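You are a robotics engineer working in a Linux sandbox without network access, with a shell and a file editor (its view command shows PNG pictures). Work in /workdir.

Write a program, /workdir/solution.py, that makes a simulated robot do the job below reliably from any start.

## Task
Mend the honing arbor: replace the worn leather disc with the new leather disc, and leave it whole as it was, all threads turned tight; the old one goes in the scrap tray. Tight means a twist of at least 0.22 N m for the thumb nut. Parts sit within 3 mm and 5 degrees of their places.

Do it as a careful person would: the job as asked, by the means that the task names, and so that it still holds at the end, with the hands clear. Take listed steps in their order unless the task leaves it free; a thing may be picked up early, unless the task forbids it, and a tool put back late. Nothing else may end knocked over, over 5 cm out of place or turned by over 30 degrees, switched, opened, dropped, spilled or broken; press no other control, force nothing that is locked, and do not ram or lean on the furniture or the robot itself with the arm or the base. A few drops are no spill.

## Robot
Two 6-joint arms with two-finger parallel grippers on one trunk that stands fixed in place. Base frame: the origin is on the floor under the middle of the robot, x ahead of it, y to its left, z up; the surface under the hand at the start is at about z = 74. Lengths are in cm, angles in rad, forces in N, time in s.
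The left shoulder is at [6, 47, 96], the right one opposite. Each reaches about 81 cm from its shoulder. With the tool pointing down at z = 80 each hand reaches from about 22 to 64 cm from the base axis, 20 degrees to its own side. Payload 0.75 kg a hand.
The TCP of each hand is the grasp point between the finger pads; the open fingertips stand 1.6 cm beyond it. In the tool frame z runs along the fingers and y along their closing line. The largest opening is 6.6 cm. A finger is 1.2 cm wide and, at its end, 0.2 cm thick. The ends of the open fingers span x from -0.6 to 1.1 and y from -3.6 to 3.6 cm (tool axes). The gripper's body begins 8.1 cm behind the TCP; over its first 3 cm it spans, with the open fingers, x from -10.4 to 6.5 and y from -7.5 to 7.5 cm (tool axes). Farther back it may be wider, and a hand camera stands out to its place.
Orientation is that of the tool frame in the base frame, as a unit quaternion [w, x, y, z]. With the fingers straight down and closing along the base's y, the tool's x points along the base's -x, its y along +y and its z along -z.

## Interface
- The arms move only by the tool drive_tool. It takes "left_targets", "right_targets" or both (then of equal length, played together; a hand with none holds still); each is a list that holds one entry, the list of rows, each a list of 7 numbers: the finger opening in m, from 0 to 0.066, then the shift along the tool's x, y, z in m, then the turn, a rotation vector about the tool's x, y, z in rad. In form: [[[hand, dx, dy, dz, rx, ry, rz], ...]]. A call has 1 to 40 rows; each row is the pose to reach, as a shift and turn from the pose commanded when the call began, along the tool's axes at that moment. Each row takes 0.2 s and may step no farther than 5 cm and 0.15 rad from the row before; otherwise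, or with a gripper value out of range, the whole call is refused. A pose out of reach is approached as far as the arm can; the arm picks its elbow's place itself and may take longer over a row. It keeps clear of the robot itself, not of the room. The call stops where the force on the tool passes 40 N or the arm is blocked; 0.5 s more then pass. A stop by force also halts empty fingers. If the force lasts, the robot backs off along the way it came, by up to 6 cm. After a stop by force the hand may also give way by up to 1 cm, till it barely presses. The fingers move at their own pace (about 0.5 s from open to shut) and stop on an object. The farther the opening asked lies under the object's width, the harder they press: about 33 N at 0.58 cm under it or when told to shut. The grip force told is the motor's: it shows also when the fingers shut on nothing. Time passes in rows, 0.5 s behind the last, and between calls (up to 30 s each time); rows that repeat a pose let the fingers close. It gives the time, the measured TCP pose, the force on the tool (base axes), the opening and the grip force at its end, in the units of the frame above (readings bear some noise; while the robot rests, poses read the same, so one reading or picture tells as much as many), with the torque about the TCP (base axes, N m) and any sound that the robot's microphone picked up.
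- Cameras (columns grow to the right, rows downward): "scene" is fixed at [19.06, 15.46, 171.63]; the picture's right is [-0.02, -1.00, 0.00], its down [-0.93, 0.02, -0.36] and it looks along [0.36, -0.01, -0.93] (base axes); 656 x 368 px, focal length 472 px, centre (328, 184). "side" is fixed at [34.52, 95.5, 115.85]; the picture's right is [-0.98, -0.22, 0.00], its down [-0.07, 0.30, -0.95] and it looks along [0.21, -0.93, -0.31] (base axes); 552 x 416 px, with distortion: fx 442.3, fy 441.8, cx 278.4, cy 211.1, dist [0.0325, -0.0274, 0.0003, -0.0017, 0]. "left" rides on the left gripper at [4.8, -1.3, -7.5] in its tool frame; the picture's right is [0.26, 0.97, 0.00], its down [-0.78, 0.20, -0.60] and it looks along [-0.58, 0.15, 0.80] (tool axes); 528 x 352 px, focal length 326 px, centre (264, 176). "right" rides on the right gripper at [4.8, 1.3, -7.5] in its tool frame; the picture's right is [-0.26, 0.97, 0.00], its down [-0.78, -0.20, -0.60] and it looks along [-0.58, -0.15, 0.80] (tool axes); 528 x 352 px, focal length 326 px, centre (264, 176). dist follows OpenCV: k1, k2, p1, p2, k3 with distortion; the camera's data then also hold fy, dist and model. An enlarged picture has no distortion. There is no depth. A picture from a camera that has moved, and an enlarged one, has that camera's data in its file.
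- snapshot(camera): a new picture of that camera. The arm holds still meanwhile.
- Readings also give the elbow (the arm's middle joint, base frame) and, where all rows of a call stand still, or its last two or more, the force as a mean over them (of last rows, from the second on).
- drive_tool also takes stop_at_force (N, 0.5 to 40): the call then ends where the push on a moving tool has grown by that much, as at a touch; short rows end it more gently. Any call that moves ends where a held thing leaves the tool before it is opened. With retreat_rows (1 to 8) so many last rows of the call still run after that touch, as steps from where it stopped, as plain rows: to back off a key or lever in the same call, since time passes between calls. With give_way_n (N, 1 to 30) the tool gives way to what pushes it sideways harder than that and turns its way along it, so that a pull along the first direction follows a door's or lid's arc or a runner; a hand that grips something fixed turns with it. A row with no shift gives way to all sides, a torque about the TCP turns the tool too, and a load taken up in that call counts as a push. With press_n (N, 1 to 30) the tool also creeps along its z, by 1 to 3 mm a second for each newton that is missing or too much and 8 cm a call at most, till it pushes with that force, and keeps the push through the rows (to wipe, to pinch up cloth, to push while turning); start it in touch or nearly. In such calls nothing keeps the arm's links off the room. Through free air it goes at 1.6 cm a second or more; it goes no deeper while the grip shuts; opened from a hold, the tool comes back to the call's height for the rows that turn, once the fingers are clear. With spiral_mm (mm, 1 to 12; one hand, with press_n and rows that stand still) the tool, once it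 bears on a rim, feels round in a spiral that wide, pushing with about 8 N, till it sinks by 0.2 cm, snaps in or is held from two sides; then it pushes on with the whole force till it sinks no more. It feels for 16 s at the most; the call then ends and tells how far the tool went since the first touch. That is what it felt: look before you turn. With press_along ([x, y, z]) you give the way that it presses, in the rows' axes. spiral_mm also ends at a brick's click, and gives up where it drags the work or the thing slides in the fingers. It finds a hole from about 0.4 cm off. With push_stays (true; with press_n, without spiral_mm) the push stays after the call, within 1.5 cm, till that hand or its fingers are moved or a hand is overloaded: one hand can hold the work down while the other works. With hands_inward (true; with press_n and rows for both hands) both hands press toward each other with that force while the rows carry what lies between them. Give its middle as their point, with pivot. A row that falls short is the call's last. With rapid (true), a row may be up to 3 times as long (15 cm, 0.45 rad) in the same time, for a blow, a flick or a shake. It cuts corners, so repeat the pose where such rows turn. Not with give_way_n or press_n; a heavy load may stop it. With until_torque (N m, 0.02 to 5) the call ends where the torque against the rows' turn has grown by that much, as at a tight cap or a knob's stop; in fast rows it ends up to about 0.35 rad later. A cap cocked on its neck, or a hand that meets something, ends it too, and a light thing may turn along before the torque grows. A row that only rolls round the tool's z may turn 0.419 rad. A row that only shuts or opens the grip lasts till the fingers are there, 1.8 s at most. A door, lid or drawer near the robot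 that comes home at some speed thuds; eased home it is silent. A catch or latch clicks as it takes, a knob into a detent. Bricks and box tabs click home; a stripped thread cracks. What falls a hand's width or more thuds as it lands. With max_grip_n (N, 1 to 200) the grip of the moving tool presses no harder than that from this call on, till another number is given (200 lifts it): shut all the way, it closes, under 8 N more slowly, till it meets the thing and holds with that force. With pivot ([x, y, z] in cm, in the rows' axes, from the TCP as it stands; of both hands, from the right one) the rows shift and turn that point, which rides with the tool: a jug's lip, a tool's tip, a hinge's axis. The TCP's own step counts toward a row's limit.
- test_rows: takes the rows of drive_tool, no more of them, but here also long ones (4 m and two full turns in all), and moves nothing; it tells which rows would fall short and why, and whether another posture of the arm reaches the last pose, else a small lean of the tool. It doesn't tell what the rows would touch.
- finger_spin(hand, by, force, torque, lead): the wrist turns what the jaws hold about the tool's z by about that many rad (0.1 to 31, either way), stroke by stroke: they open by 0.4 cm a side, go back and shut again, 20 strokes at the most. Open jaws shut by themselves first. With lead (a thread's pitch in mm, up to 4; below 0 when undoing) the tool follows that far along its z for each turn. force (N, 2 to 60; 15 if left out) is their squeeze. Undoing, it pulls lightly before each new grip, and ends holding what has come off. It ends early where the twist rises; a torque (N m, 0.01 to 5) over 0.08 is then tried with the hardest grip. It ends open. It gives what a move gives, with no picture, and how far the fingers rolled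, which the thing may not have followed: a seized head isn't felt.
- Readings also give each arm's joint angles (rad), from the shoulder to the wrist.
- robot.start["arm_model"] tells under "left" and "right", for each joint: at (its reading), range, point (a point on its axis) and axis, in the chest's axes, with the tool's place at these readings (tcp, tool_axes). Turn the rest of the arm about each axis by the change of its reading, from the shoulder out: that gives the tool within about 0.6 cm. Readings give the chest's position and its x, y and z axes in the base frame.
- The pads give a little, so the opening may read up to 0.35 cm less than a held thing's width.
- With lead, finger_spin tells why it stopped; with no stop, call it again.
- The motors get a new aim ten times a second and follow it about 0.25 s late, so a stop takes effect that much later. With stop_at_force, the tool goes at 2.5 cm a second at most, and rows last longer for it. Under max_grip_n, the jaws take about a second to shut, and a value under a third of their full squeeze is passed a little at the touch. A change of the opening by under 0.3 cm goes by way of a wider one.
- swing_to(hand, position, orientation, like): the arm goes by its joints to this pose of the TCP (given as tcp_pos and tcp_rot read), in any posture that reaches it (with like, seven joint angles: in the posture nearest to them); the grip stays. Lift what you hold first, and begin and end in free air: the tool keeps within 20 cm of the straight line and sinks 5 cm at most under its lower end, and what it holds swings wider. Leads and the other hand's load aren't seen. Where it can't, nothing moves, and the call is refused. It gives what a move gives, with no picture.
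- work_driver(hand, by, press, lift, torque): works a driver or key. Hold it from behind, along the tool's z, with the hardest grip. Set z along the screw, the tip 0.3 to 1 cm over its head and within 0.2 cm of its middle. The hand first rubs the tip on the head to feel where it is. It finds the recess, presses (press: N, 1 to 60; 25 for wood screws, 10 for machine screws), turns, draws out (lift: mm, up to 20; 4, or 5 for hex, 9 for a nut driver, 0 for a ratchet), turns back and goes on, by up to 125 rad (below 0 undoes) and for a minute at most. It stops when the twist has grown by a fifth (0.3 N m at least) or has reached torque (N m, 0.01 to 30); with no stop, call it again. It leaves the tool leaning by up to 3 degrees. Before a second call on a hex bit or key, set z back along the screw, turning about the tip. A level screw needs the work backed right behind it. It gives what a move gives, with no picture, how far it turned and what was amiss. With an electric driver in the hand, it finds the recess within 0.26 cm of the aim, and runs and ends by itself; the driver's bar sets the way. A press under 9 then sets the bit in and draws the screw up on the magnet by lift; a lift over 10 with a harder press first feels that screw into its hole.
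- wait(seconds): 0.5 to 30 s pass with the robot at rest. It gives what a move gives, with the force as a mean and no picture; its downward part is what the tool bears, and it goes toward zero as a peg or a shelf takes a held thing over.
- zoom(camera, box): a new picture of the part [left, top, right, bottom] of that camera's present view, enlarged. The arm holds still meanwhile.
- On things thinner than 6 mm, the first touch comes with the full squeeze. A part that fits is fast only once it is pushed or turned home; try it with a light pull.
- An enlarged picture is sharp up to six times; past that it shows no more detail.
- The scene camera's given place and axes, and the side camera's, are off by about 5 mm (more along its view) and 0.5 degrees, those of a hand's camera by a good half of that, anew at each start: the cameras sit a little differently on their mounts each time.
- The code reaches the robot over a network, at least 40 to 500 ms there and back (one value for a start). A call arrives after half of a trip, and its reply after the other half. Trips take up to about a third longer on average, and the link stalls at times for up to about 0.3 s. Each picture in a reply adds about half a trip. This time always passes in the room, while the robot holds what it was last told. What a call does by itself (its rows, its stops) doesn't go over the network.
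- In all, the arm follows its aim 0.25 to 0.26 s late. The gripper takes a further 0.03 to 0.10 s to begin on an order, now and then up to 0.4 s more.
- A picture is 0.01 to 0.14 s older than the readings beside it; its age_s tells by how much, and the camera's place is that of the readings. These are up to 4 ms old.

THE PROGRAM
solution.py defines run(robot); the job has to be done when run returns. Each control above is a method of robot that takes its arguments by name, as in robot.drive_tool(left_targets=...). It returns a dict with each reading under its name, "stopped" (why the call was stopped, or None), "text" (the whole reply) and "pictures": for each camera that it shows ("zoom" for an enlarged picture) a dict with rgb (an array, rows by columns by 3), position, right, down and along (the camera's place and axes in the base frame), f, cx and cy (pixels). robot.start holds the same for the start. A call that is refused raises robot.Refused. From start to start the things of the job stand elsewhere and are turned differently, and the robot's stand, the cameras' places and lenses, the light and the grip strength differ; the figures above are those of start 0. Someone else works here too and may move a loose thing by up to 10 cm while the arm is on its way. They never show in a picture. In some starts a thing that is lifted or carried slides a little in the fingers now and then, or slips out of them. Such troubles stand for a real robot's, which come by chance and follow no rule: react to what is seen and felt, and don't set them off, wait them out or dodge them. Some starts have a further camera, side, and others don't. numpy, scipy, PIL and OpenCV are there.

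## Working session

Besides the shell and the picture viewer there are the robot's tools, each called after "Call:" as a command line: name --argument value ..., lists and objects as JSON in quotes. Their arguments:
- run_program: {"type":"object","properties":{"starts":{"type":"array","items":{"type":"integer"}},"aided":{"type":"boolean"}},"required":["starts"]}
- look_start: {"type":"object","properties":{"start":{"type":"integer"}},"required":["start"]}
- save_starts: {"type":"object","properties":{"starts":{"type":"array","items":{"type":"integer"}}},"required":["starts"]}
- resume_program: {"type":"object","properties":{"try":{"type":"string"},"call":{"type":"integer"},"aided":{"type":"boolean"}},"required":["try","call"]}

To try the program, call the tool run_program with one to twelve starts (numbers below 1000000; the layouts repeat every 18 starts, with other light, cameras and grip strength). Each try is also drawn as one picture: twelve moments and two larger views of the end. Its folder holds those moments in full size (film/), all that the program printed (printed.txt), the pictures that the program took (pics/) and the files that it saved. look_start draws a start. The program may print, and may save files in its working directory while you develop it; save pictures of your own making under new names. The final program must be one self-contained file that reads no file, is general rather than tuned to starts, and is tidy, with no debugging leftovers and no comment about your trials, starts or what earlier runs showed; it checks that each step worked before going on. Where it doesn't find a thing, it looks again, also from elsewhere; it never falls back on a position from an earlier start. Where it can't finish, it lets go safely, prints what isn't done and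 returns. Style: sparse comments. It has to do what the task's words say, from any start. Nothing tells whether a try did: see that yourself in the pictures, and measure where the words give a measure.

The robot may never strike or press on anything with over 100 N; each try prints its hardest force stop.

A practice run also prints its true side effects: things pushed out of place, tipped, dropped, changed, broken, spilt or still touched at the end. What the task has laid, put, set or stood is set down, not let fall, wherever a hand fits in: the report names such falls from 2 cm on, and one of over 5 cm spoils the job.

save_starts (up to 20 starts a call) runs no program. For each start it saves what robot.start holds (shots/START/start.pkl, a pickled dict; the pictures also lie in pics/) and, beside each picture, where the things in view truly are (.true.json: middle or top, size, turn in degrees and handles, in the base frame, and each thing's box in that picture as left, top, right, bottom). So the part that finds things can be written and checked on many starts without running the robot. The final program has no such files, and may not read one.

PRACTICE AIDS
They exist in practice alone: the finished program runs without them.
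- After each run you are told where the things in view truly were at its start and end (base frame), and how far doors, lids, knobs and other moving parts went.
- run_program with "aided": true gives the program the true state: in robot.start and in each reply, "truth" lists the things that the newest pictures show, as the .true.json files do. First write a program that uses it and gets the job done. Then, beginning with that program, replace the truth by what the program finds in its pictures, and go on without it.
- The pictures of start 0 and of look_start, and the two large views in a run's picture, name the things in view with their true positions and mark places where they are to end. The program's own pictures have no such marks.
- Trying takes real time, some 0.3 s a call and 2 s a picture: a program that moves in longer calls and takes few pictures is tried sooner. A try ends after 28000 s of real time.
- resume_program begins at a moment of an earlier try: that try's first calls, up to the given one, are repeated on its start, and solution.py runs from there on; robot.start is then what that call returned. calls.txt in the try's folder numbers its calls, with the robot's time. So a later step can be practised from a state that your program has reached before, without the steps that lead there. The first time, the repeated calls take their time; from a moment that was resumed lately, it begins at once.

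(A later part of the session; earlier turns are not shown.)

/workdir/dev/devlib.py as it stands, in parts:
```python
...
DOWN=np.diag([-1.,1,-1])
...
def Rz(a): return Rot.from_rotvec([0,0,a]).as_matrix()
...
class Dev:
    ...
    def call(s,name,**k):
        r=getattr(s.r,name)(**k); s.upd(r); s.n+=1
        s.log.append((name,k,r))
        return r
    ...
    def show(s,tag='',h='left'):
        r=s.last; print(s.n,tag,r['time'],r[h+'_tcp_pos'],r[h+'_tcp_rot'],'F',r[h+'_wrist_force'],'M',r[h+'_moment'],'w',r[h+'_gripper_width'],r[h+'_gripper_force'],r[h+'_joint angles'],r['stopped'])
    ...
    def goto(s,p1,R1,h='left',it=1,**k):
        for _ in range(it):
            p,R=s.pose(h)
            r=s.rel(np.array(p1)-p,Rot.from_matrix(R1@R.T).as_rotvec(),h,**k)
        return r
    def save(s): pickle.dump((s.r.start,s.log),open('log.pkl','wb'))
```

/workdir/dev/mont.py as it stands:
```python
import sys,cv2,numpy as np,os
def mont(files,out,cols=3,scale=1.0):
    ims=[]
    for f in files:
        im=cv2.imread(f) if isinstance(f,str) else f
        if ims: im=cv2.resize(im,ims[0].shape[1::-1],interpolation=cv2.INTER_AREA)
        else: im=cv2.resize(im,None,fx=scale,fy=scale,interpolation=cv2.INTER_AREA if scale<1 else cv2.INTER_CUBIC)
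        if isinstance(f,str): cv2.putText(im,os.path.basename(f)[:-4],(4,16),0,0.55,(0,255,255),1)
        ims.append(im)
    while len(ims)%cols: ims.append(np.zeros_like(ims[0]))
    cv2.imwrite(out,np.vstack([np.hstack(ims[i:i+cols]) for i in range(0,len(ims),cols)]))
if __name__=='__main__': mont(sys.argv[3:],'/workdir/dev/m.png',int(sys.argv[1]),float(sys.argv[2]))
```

View /workdir/dev/m.png

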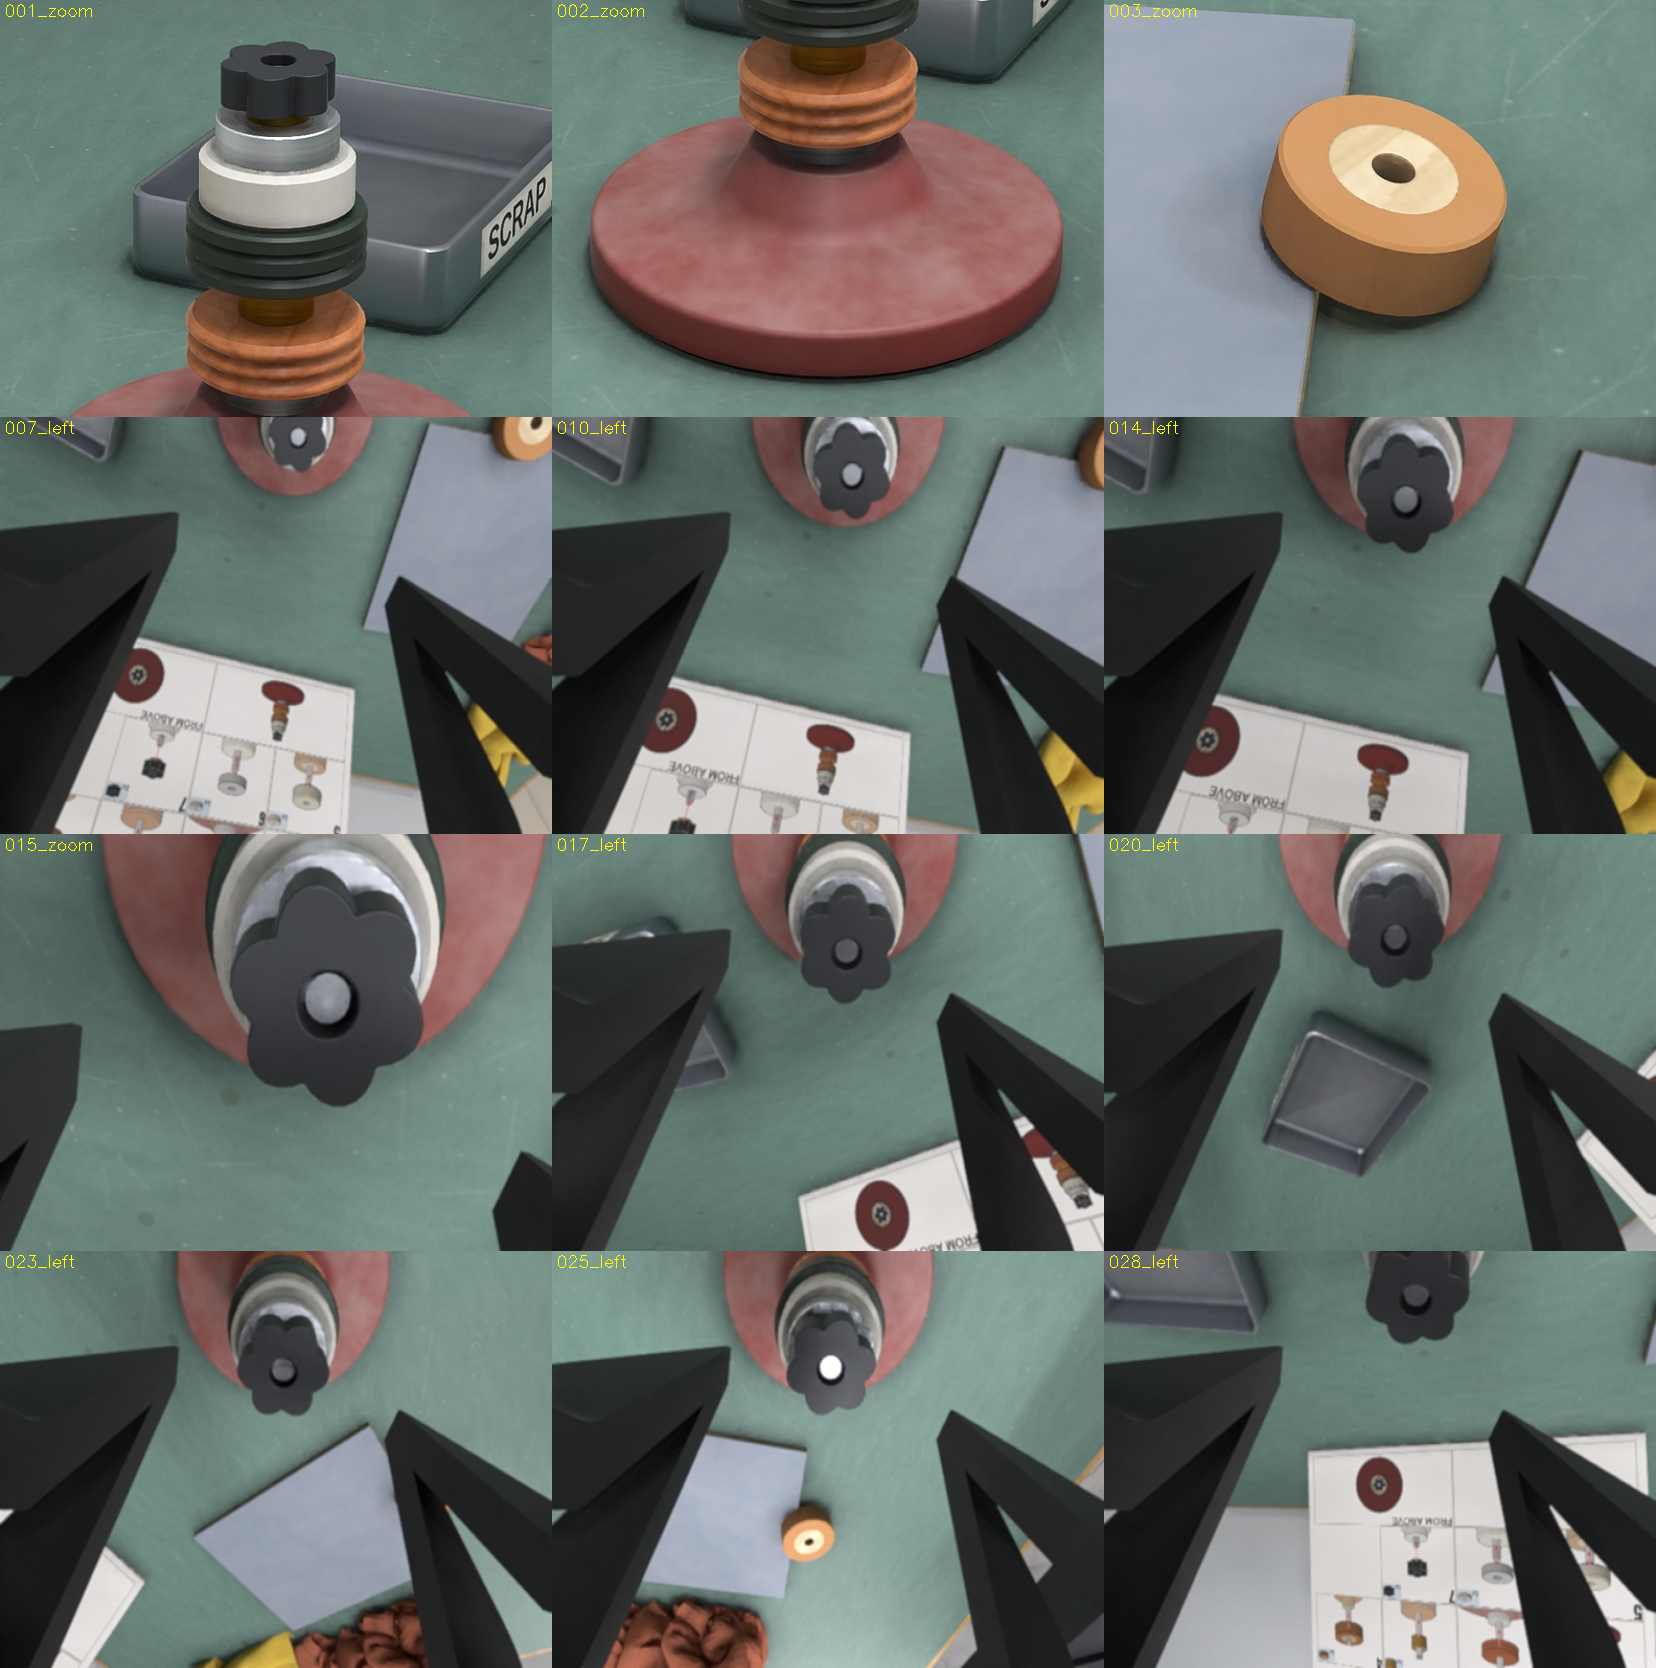

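```bash
cd /workdir; cat > dev/v0.py <<'E'
import numpy as np, cv2, pickle
from scipy.spatial.transform import Rotation as Rot
from scipy.ndimage import map_coordinates
from scipy.optimize import least_squares
def RV(v): return Rot.from_rotvec(v).as_matrix()
def q2R(q): return Rot.from_quat([q[1],q[2],q[3],q[0]]).as_matrix()
def camRt(p):
    R=np.column_stack([p['right'],p['down'],p['along']]); u,_,v=np.linalg.svd(R)
    return u@v,np.array(p['position'],float)
def proj(p,R,t,X):
    c=(X-t)@R
    return c[...,:2]/c[...,2:]*p['f']+[p['cx']-.5,p['cy']-.5]
def circ(r,z,n=120):
    a=np.linspace(0,2*np.pi,n,endpoint=False)
    return np.c_[r*np.cos(a),r*np.sin(a),np.full(n,z)]
def load(run):
    start,log=pickle.load(open(f'/workdir/runs/{run}/log.pkl','rb'))
    out=[];last=start
    for c,p in start['pictures'].items(): out.append(dict(p,cam=c,read=start,n=0,truth=start.get('truth')))
    for i,(n,k,r) in enumerate(log):
        if 'left_tcp_pos' in r: last=r
        for c,p in r['pictures'].items(): out.append(dict(p,cam=k.get('camera',c),zoom=c=='zoom',read=last,n=i+1,truth=r.get('truth')))
    return out
def draw(im,uv,col=(0,255,255),s=1):
    for u in uv:
        if np.all(np.abs(u)<5000): cv2.circle(im,tuple(np.round(((u+.5)*s-.5)*16).astype(int)),12,col,-1,cv2.LINE_AA,4)
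E
cat > dev/t1.py <<'E'
from v0 import *
from mont import mont
P=load('004_start0')
A=np.array([48.2,21.4,74])
C=[(7.5,0.1),(7.5,1.2),(3.3,2.6),(2.8,10.6),(2.8,8.6),(2.4,10.6),(2.4,12.4),(1.9,12.4),(1.9,13.5),(1.7,15.3),(.53,15.3),(.4,14.9)]
ims=[]
for p in P:
    if p['n'] in (1,2,12,13,15,19):
        R,t=camRt(p); im=p['rgb'][...,::-1].copy()
        for r,z in C: draw(im,proj(p,R,t,circ(r,z,60)+A))
        if p['cam']=='left':
            rd=p['read']; Rt=q2R(rd['left_tcp_rot']); tt=np.array(rd['left_tcp_pos'])
            print(p['n'],Rt.T@(t-tt),(Rt.T@R).T.round(4).tolist(),p['f'],p['cx'],p['cy'])
            F=np.array([[x,y,1.6] for x in (-.6,.6) for y in (-3.3,3.3)])
            draw(im,proj(p,R,t,F@Rt.T+tt),(0,0,255))
        ims.append(cv2.copyMakeBorder(im,0,417-im.shape[0],0,552-im.shape[1],0))
mont(ims,'m.png',3)
E
cd dev; python3 t1.py
```

```text
12 [ 4.81679551 -1.179487   -7.40349859] [[0.255, 0.967, -0.0002], [-0.7757, 0.2044, -0.5971], [-0.5773, 0.1524, 0.8021]] 326.3 264.0 176.0
13 [ 4.81679551 -1.179487   -7.40349859] [[0.2549, 0.967, -0.0002], [-0.7757, 0.2043, -0.5972], [-0.5774, 0.1524, 0.8021]] 652.5 264.0 352.0
15 [ 4.8969857  -1.23396357 -7.41129981] [[0.2544, 0.9671, -0.0017], [-0.776, 0.2031, -0.5972], [-0.5772, 0.1533, 0.8021]] 326.3 264.0 176.0
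19 [ 4.77819181 -1.20740953 -7.40396821] [[0.2555, 0.9668, -0.0002], [-0.7747, 0.2046, -0.5982], [-0.5783, 0.153, 0.8013]] 326.3 264.0 176.0
```

View /workdir/dev/m.png

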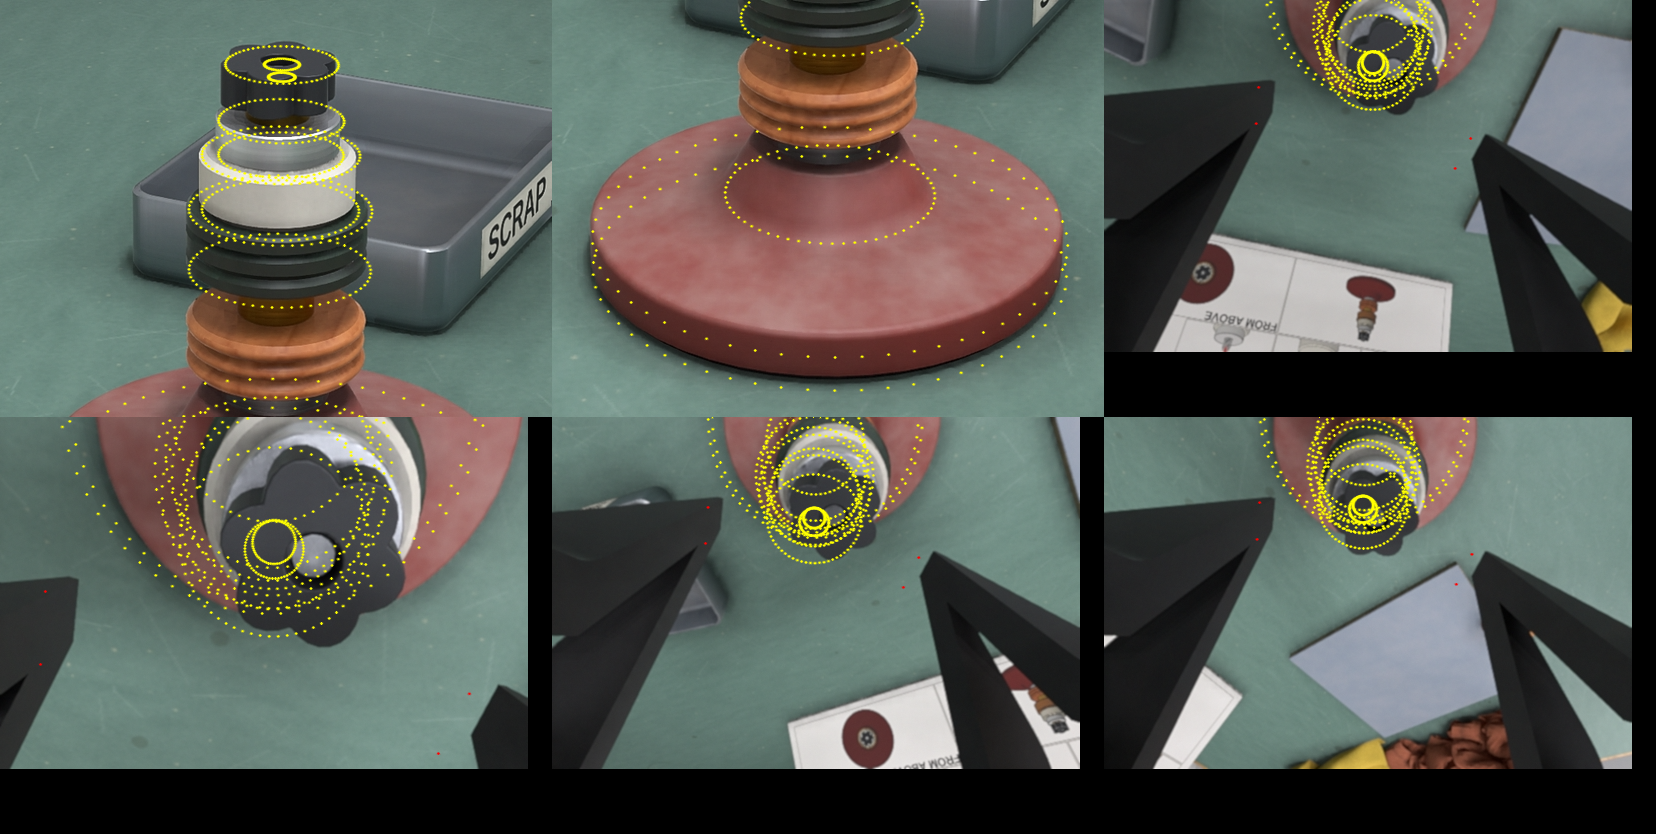

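```bash
cd /workdir; cat >> dev/devlib.py <<'E'
    def tr(s,*names):
        print('     ',[(n,s.truth[n]['centre'],s.truth[n]['yaw'],s.truth[n]['tilt']) for n in names])
    def extra(s):
        print('     ',[l for l in s.last['text'].split('\n') if not l.startswith(('left_','right_','chest','time'))])
E
cat > dev/e2.py <<'E'
def run(robot):
    d=Dev(robot)
    try: job(d)
    finally: d.save()
def job(d):
    a=np.array(d.truth['arbor foot']['centre'])+[0.1,0.25,0]
    R=Rz(-0.25)@DOWN
    d.goto([a[0],a[1],94],R,it=2,hold=2); d.show()
    d.grip['left']=5
    d.goto([a[0],a[1],91],R,it=1,hold=2); d.show()
    d.goto([a[0],a[1],89.6],R,it=2,hold=2); d.show()
    d.call('zoom',camera='side',box=[246,193,338,262])
    d.call('snapshot',camera='left')
    for i in range(6):
        d.call('finger_spin',hand='left',by=-3.14 if i<2 else -12.5,lead=-1.5,force=25); d.show('spin'); d.extra(); d.tr('thumb nut','arbor foot','flange')
        d.call('zoom',camera='side',box=[246,193,338,262])
        if d.last['left_gripper_force']>3: break
    d.call('snapshot',camera='left')
E
cat dev/devlib.py dev/e2.py > solution.py
```

```text
(no output)
```

Call:
run_program --starts '[0]' --aided true

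```text
start 0: the program ran to its end; ended at 352 s after 20 calls; force stops 0; side effects: none; picture: runs/005_start0/film.png
truly, at the start (base frame, cm): arbor foot middle [48.2, 21.4, 81.5], turned -91.0 degrees; reeded disc middle [48.2, 21.4, 80.1], turned -91.0 degrees; brass spacer middle [48.2, 21.4, 81.8], turned -91.0 degrees; leather disc middle [44.0, 42.8, 75.6], turned 67.0 degrees; felt disc middle [48.2, 21.4, 85.5], turned -91.0 degrees; flange middle [48.2, 21.4, 86.9], turned -91.0 degrees; thumb nut middle [48.2, 21.4, 88.4], turned -91.0 degrees; worn leather disc middle [48.2, 21.4, 83.6], turned -91.0 degrees; scrap tray top [49.1, -1.3, 74.4], turned -104.0 degrees; scrap tray middle [49.1, -1.3, 75.7], turned -104.0 degrees
truly, at the end (base frame, cm): arbor foot middle [48.2, 21.4, 81.5], turned -91.0 degrees; reeded disc middle [48.2, 21.4, 80.1], turned -91.0 degrees; brass spacer middle [48.2, 21.4, 81.8], turned -91.0 degrees; leather disc middle [44.0, 42.8, 75.6], turned 67.0 degrees; felt disc middle [48.2, 21.4, 85.5], turned -91.0 degrees; flange middle [48.2, 21.4, 86.9], turned -91.0 degrees; thumb nut middle [48.2, 21.5, 89.3], turned -155.0 degrees; worn leather disc middle [48.2, 21.4, 83.6], turned -91.0 degrees; scrap tray top [49.1, -1.3, 74.4], turned -104.0 degrees; scrap tray middle [49.1, -1.3, 75.7], turned -104.0 degrees; disc board middle [56.1, 45.5, 74.4], turned -83.0 degrees; arbor leaflet middle [88.0, 19.0, 87.3], turned -90.0 degrees
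2, 1.398, 0.293] None
3  6.3 [48.53, 21.46, 91.23] [0.006, 0.128, 0.992, -0.002] F [1.2, -1.2, 2.1] M [0.16, 0.08, -0.01] w 5.01 0.1 [0.541, 0.532, 0.0, 1.297, -0.002, 1.3, 0.284] None
5  8.9 [48.27, 21.65, 89.32] [-0.002, 0.123, 0.992, 0.0] F [1.8, -0.9, 1.9] M [0.03, 0.15, -0.01] w 5.01 0.1 [0.539, 0.552, 0.0, 1.328, 0.002, 1.265, 0.291] None
8 spin 43.0 [48.51, 21.69, 90.21] [-0.006, 0.136, 0.991, 0.0] F [2.4, -0.9, 1.6] M [0.04, 0.12, 0.02] w 6.6 0.1 [0.536, 0.553, 0.0, 1.293, 0.005, 1.306, 0.262] None
      ['fingers rolled: -3.142', 'strokes: 3']
      [('thumb nut', [48.2, 21.4, 88.5], 88.0, 0), ('arbor foot', [48.2, 21.4, 81.5], -91.0, 0), ('flange', [48.2, 21.4, 86.9], -91.0, 0)]
10 spin 68.1 [48.37, 21.66, 90.17] [-0.003, -0.438, 0.899, 0.007] F [1.5, -0.8, 1.6] M [0.06, 0.16, -0.02] w 5.19 0.1 [0.541, 0.553, 0.0, 1.297, -0.003, 1.307, 1.447] None
      ['fingers rolled: -3.142', 'strokes: 3']
      [('thumb nut', [48.2, 21.4, 88.5], -95.0, 0), ('arbor foot', [48.2, 21.4, 81.5], -91.0, 0), ('flange', [48.2, 21.4, 86.9], -91.0, 0)]
12 spin 138.8 [48.34, 21.67, 90.19] [-0.002, -0.376, 0.926, 0.009] F [2.1, -1.2, 1.0] M [0.05, 0.11, 0.0] w 6.59 0.2 [0.543, 0.555, 0.0, 1.293, -0.007, 1.312, 1.314] None
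      ['fingers rolled: -12.497', 'strokes: 5']
      [('thumb nut', [48.2, 21.4, 88.8], -104.0, 0), ('arbor foot', [48.2, 21.4, 81.5], -91.0, 0), ('flange', [48.2, 21.4, 86.9], -91.0, 0)]
14 spin 203.6 [48.27, 21.55, 90.15] [-0.004, -0.321, 0.947, 0.009] F [0.6, -0.4, -0.1] M [0.04, 0.05, 0.0] w 5.06 0.0 [0.545, 0.555, 0.0, 1.295, -0.003, 1.311, 1.197] None
      ['fingers rolled: -12.497', 'strokes: 5']
      [('thumb nut', [48.2, 21.4, 89.1], -110.0, 0), ('arbor foot', [48.2, 21.4, 81.5], -91.0, 0), ('flange', [48.2, 21.4, 86.9], -91.0, 0)]
16 spin 267.3 [48.15, 21.69, 90.38] [-0.001, 0.766, -0.643, -0.014] F [-3.0, 1.5, -1.7] M [-0.03, -0.08, 0.0] w 5.04 0.0 [0.543, 0.553, 0.0, 1.29, -0.005, 1.326, 2.288] None
      ['fingers rolled: -12.497', 'strokes: 5']
      [('thumb nut', [48.2, 21.5, 89.3], -117.0, 0), ('arbor foot', [48.2, 21.4, 81.5], -91.0, 0), ('flange', [48.2, 21.4, 86.9], -91.0, 0)]
18 spin 351.0 [48.45, 21.57, 89.51] [0.005, 0.954, -0.299, -0.013] F [2.4, -2.1, 1.0] M [0.13, 0.1, -0.01] w 6.59 0.1 [0.532, 0.569, 0.0, 1.292, 0.017, 1.302, 3.061] None
      ['fingers rolled: -5.603', 'strokes: 5']
      [('thumb nut', [48.2, 21.5, 89.3], -155.0, 0), ('arbor foot', [48.2, 21.4, 81.5], -91.0, 0), ('flange', [48.2, 21.4, 86.9], -91.0, 0)]
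```

```bash
cd /workdir; python3 dev/mont.py 4 0.8 runs/005*/pics/0{0[1-9],[1-9]?}*.png
```

```text
(no output)
```

View /workdir/dev/m.png

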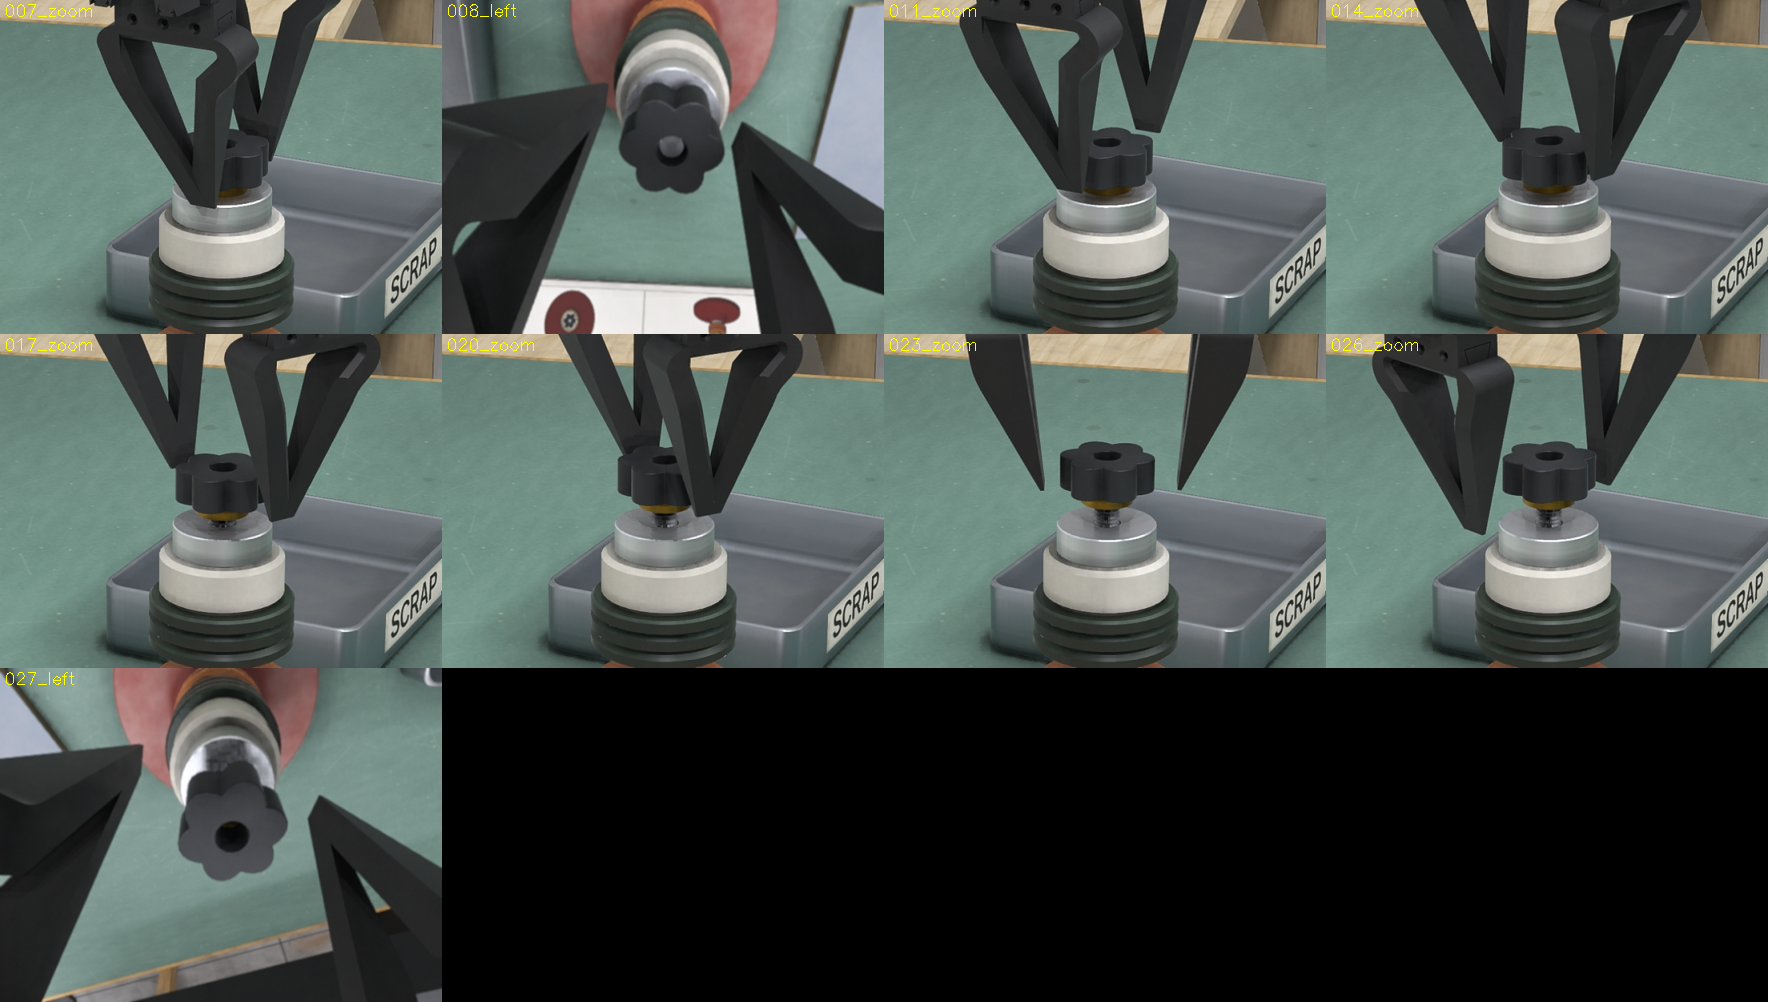

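```bash
cd /workdir; cat >> dev/devlib.py <<'E'
    def swing(s,p,R,h='left'):
        q=Rot.from_matrix(R).as_quat()
        s.call('swing_to',hand=h,position=[float(x) for x in p],orientation=[float(q[i]) for i in (3,0,1,2)],like=s.last[h+'_joint angles'])
        if not hasattr(s,'cmd'): s.cmd={}
        s.cmd[h]=(np.array(p,float),R); s.log[-1][2]['cmd']=(h,)+s.cmd[h]
    def to(s,p1,R1,h='left',step=4,hold=0,**k):
        p,R=s.cmd[h]; d=R.T@(np.array(p1,float)-p); w=Rot.from_matrix(R.T@R1).as_rotvec()
        n=int(max(1,np.ceil(np.linalg.norm(d)/step),np.ceil(np.linalg.norm(w)/0.14)))
        if np.linalg.norm(d)<1e-6 and np.linalg.norm(w[:2])<1e-6:
            n=int(max(1,np.ceil(abs(w[2])/0.41))); d*=0; w[:2]=0
        rows=[[s.grip[h]/100,*(d*min(i,n)/n/100),*(w*min(i,n)/n)] for i in range(1,n+1+hold)]
        r=s.call('drive_tool',**{h+'_targets':[[[float(x) for x in r] for r in rows]]},**k)
        s.cmd[h]=(np.array(p1,float),R1); r['cmd']=(h,)+s.cmd[h]
        return r
E
cat > dev/e3.py <<'E'
import time
def run(robot):
    d=Dev(robot); t0=time.time()
    try: job(d)
    finally: d.save(); print('real',t0,time.time()-t0)
def lean(p,h='left',yaw=None):
    sh=np.array([6,47 if h=='left' else -47,96.]); az=np.arctan2(p[1]-sh[1],p[0]-sh[0])
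    for l in np.arange(0,1,0.02):
        R=Rz(az)@RV([0,-l,0])@DOWN
        if np.linalg.norm(np.array(p)-20*R[:,2]-sh)<59.5: break
    return R
def job(d):
    a=np.array(d.truth['arbor foot']['centre']); a[2]=93.5
    R=lean(a); u=np.r_[a[:2]-[6,47],0]; u/=np.linalg.norm(u); v=np.cross([0,0,1],u); Z=np.array([0,0,1.])
    snap=lambda c='left': d.call('snapshot',camera=c)
    d.swing(a-11*u+3*Z,R); snap()
    d.to(a-5*u,R); snap()
    d.to(a,R); snap()
    for o in (1.5*v,-1.5*v,1*Z,0.7*u):
        d.to(a+o,R); d.to(a,R); snap()
    for o in (0.2*v,0.4*v,0.2*v,0*v,-0.2*v,-0.2*v-0.2*u,-0.2*v-0.4*u,-0.2*v-0.6*u):
        d.to(a+o,R)
    p=d.cmd['left'][0]
    for y,g in ((1.5,5),(2.8,4),(-1.5,3),(0,6.6)):
        d.grip['left']=g
        d.to(p,R@Rz(y)); snap()
    n=np.array(d.truth['leather disc']['centre']); u=np.r_[n[:2]-[6,47],0]; u/=np.linalg.norm(u)
    p=np.r_[n[:2]-5*u[:2],94]; d.to(p,lean(p)); snap()
    p=n+6*Z; d.to(p,lean(p)); snap()
    p=np.array([36,-20,98]); d.swing(p,lean(p,'right'),'right'); snap('right')
E
cat dev/devlib.py dev/e3.py > solution.py
```

```text
(no output)
```

Call:
run_program --starts '[1,4,7,15]' --aided true

```text
start 1: the program ran to its end; ended at 36 s after 40 calls; force stops 0; side effects: none; picture: runs/006_start1/film.png
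truly, at the start (base frame, cm): arbor foot middle [43.4, 12.3, 81.5], turned -61.0 degrees; reeded disc middle [43.4, 12.3, 80.1], turned -61.0 degrees; brass spacer middle [43.4, 12.3, 81.8], turned -61.0 degrees; leather disc middle [54.0, 40.4, 75.9], turned -35.0 degrees; felt disc middle [43.4, 12.3, 85.5], turned -61.0 degrees; flange middle [43.4, 12.3, 86.9], turned -61.0 degrees; thumb nut middle [43.4, 12.3, 88.4], turned -61.0 degrees; worn leather disc middle [43.4, 12.3, 83.6], turned -61.0 degrees; scrap tray top [49.9, -13.3, 74.4], turned -95.0 degrees; scrap tray middle [49.9, -13.3, 75.7], turned -95.0 degrees
truly, at the end (base frame, cm): arbor foot middle [43.4, 12.3, 81.5], turned -61.0 degrees; reeded disc middle [43.4, 12.3, 80.1], turned -61.0 degrees; brass spacer middle [43.4, 12.3, 81.8], turned -61.0 degrees; leather disc middle [54.0, 40.4, 75.9], turned -35.0 degrees; felt disc middle [43.4, 12.3, 85.5], turned -61.0 degrees; flange middle [43.4, 12.3, 86.9], turned -61.0 degrees; thumb nut middle [43.4, 12.3, 88.4], turned -61.0 degrees; worn leather disc middle [43.4, 12.3, 83.6], turned -61.0 degrees; scrap tray top [49.9, -13.3, 74.4], turned -95.0 degrees; scrap tray middle [49.9, -13.3, 75.7], turned -95.0 degrees; disc board middle [53.3, 38.4, 74.4], turned -87.0 degrees
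real 1797955636.5841262 49.83424615859985

start 4: the program ran to its end; ended at 28 s after 40 calls; force stops 0; side effects: none; picture: runs/006_start4/film.png
truly, at the start (base frame, cm): arbor foot middle [45.6, 12.1, 81.5], turned -76.0 degrees; reeded disc middle [45.6, 12.1, 80.1], turned -76.0 degrees; brass spacer middle [45.6, 12.1, 81.8], turned -76.0 degrees; leather disc middle [57.5, 28.8, 75.9], turned 151.0 degrees; felt disc middle [45.6, 12.1, 85.5], turned -76.0 degrees; flange middle [45.6, 12.1, 86.9], turned -76.0 degrees; thumb nut middle [45.6, 12.1, 88.4], turned -76.0 degrees; worn leather disc middle [45.6, 12.1, 83.6], turned -76.0 degrees; scrap tray top [54.7, -8.6, 74.4], turned -89.0 degrees; scrap tray middle [54.7, -8.6, 75.7], turned -89.0 degrees
truly, at the end (base frame, cm): arbor foot middle [45.6, 12.1, 81.5], turned -76.0 degrees; reeded disc middle [45.6, 12.1, 80.1], turned -76.0 degrees; brass spacer middle [45.6, 12.1, 81.8], turned -76.0 degrees; leather disc middle [57.5, 28.8, 75.9], turned 151.0 degrees; felt disc middle [45.6, 12.1, 85.5], turned -76.0 degrees; flange middle [45.6, 12.1, 86.9], turned -76.0 degrees; thumb nut middle [45.6, 12.1, 88.4], turned -76.0 degrees; worn leather disc middle [45.6, 12.1, 83.6], turned -76.0 degrees; scrap tray top [54.7, -8.6, 74.4], turned -89.0 degrees; scrap tray middle [54.7, -8.6, 75.7], turned -89.0 degrees; disc board middle [59.9, 36.7, 74.4], turned -114.0 degrees
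real 1797955637.0549464 41.24440813064575

start 7: the program ran to its end; ended at 36 s after 40 calls; force stops 0; side effects: none; picture: runs/006_start7/film.png
truly, at the start (base frame, cm): arbor foot middle [42.7, 10.9, 81.5], turned -88.0 degrees; reeded disc middle [42.7, 10.9, 80.1], turned -88.0 degrees; brass spacer middle [42.7, 10.9, 81.8], turned -88.0 degrees; leather disc middle [62.4, 15.7, 75.0], turned 108.0 degrees; felt disc middle [42.7, 10.9, 85.5], turned -88.0 degrees; flange middle [42.7, 10.9, 86.9], turned -88.0 degrees; thumb nut middle [42.7, 10.9, 88.4], turned -88.0 degrees; worn leather disc middle [42.7, 10.9, 83.6], turned -88.0 degrees; scrap tray top [49.1, -13.6, 74.4], turned -88.0 degrees; scrap tray middle [49.1, -13.6, 75.7], turned -88.0 degrees; disc board middle [54.5, 38.6, 74.4], turned -74.0 degrees
truly, at the end (base frame, cm): arbor foot middle [42.7, 10.9, 81.5], turned -88.0 degrees; reeded disc middle [42.7, 10.9, 80.1], turned -88.0 degrees; brass spacer middle [42.7, 10.9, 81.8], turned -88.0 degrees; leather disc middle [62.4, 15.7, 75.0], turned 108.0 degrees; felt disc middle [42.7, 10.9, 85.5], turned -88.0 degrees; flange middle [42.7, 10.9, 86.9], turned -88.0 degrees; thumb nut middle [42.7, 10.9, 88.4], turned -88.0 degrees; worn leather disc middle [42.7, 10.9, 83.6], turned -88.0 degrees; scrap tray top [49.1, -13.6, 74.4], turned -88.0 degrees; scrap tray middle [49.1, -13.6, 75.7], turned -88.0 degrees; disc board middle [54.5, 38.6, 74.4], turned -74.0 degrees
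real 1797955636.5786421 43.56614327430725

start 15: the program ran to its end; ended at 27 s after 40 calls; force stops 1, the hardest at 58 N; side effects: none; picture: runs/006_start15/film.png
truly, at the start (base frame, cm): arbor foot middle [49.7, 11.8, 81.5], turned -79.0 degrees; reeded disc middle [49.7, 11.8, 80.1], turned -79.0 degrees; brass spacer middle [49.7, 11.8, 81.8], turned -79.0 degrees; leather disc middle [48.2, 32.1, 75.7], turned -101.0 degrees; felt disc middle [49.7, 11.8, 85.5], turned -79.0 degrees; flange middle [49.7, 11.8, 86.9], turned -79.0 degrees; thumb nut middle [49.7, 11.8, 88.4], turned -79.0 degrees; worn leather disc middle [49.7, 11.8, 83.6], turned -79.0 degrees; scrap tray top [54.6, -8.2, 74.4], turned -96.0 degrees; scrap tray middle [54.6, -8.2, 75.7], turned -96.0 degrees
truly, at the end (base frame, cm): arbor foot middle [49.7, 11.8, 81.5], turned -79.0 degrees; reeded disc middle [49.7, 11.8, 80.1], turned -79.0 degrees; brass spacer middle [49.7, 11.8, 81.8], turned -79.0 degrees; leather disc middle [48.2, 32.1, 75.7], turned -101.0 degrees; felt disc middle [49.7, 11.8, 85.5], turned -79.0 degrees; flange middle [49.7, 11.8, 86.9], turned -79.0 degrees; thumb nut middle [49.7, 11.8, 88.4], turned -75.0 degrees; worn leather disc middle [49.7, 11.8, 83.6], turned -79.0 degrees; scrap tray top [54.6, -8.2, 74.4], turned -96.0 degrees; scrap tray middle [54.6, -8.2, 75.7], turned -96.0 degrees; arbor leaflet middle [86.5, 16.5, 87.3], turned -88.0 degrees; disc board middle [58.6, 43.4, 74.4], turned -86.0 degrees
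real 1797955636.909198 44.13720488548279
```

```bash
cd /workdir; ls runs; python3 dev/mont.py 4 0.8 runs/*start15/pics/0{0[1-9],[1-9]?}*.png
```

```text
002_start7
003_start0
004_start0
005_start0
006_start1
006_start15
006_start4
006_start7
```

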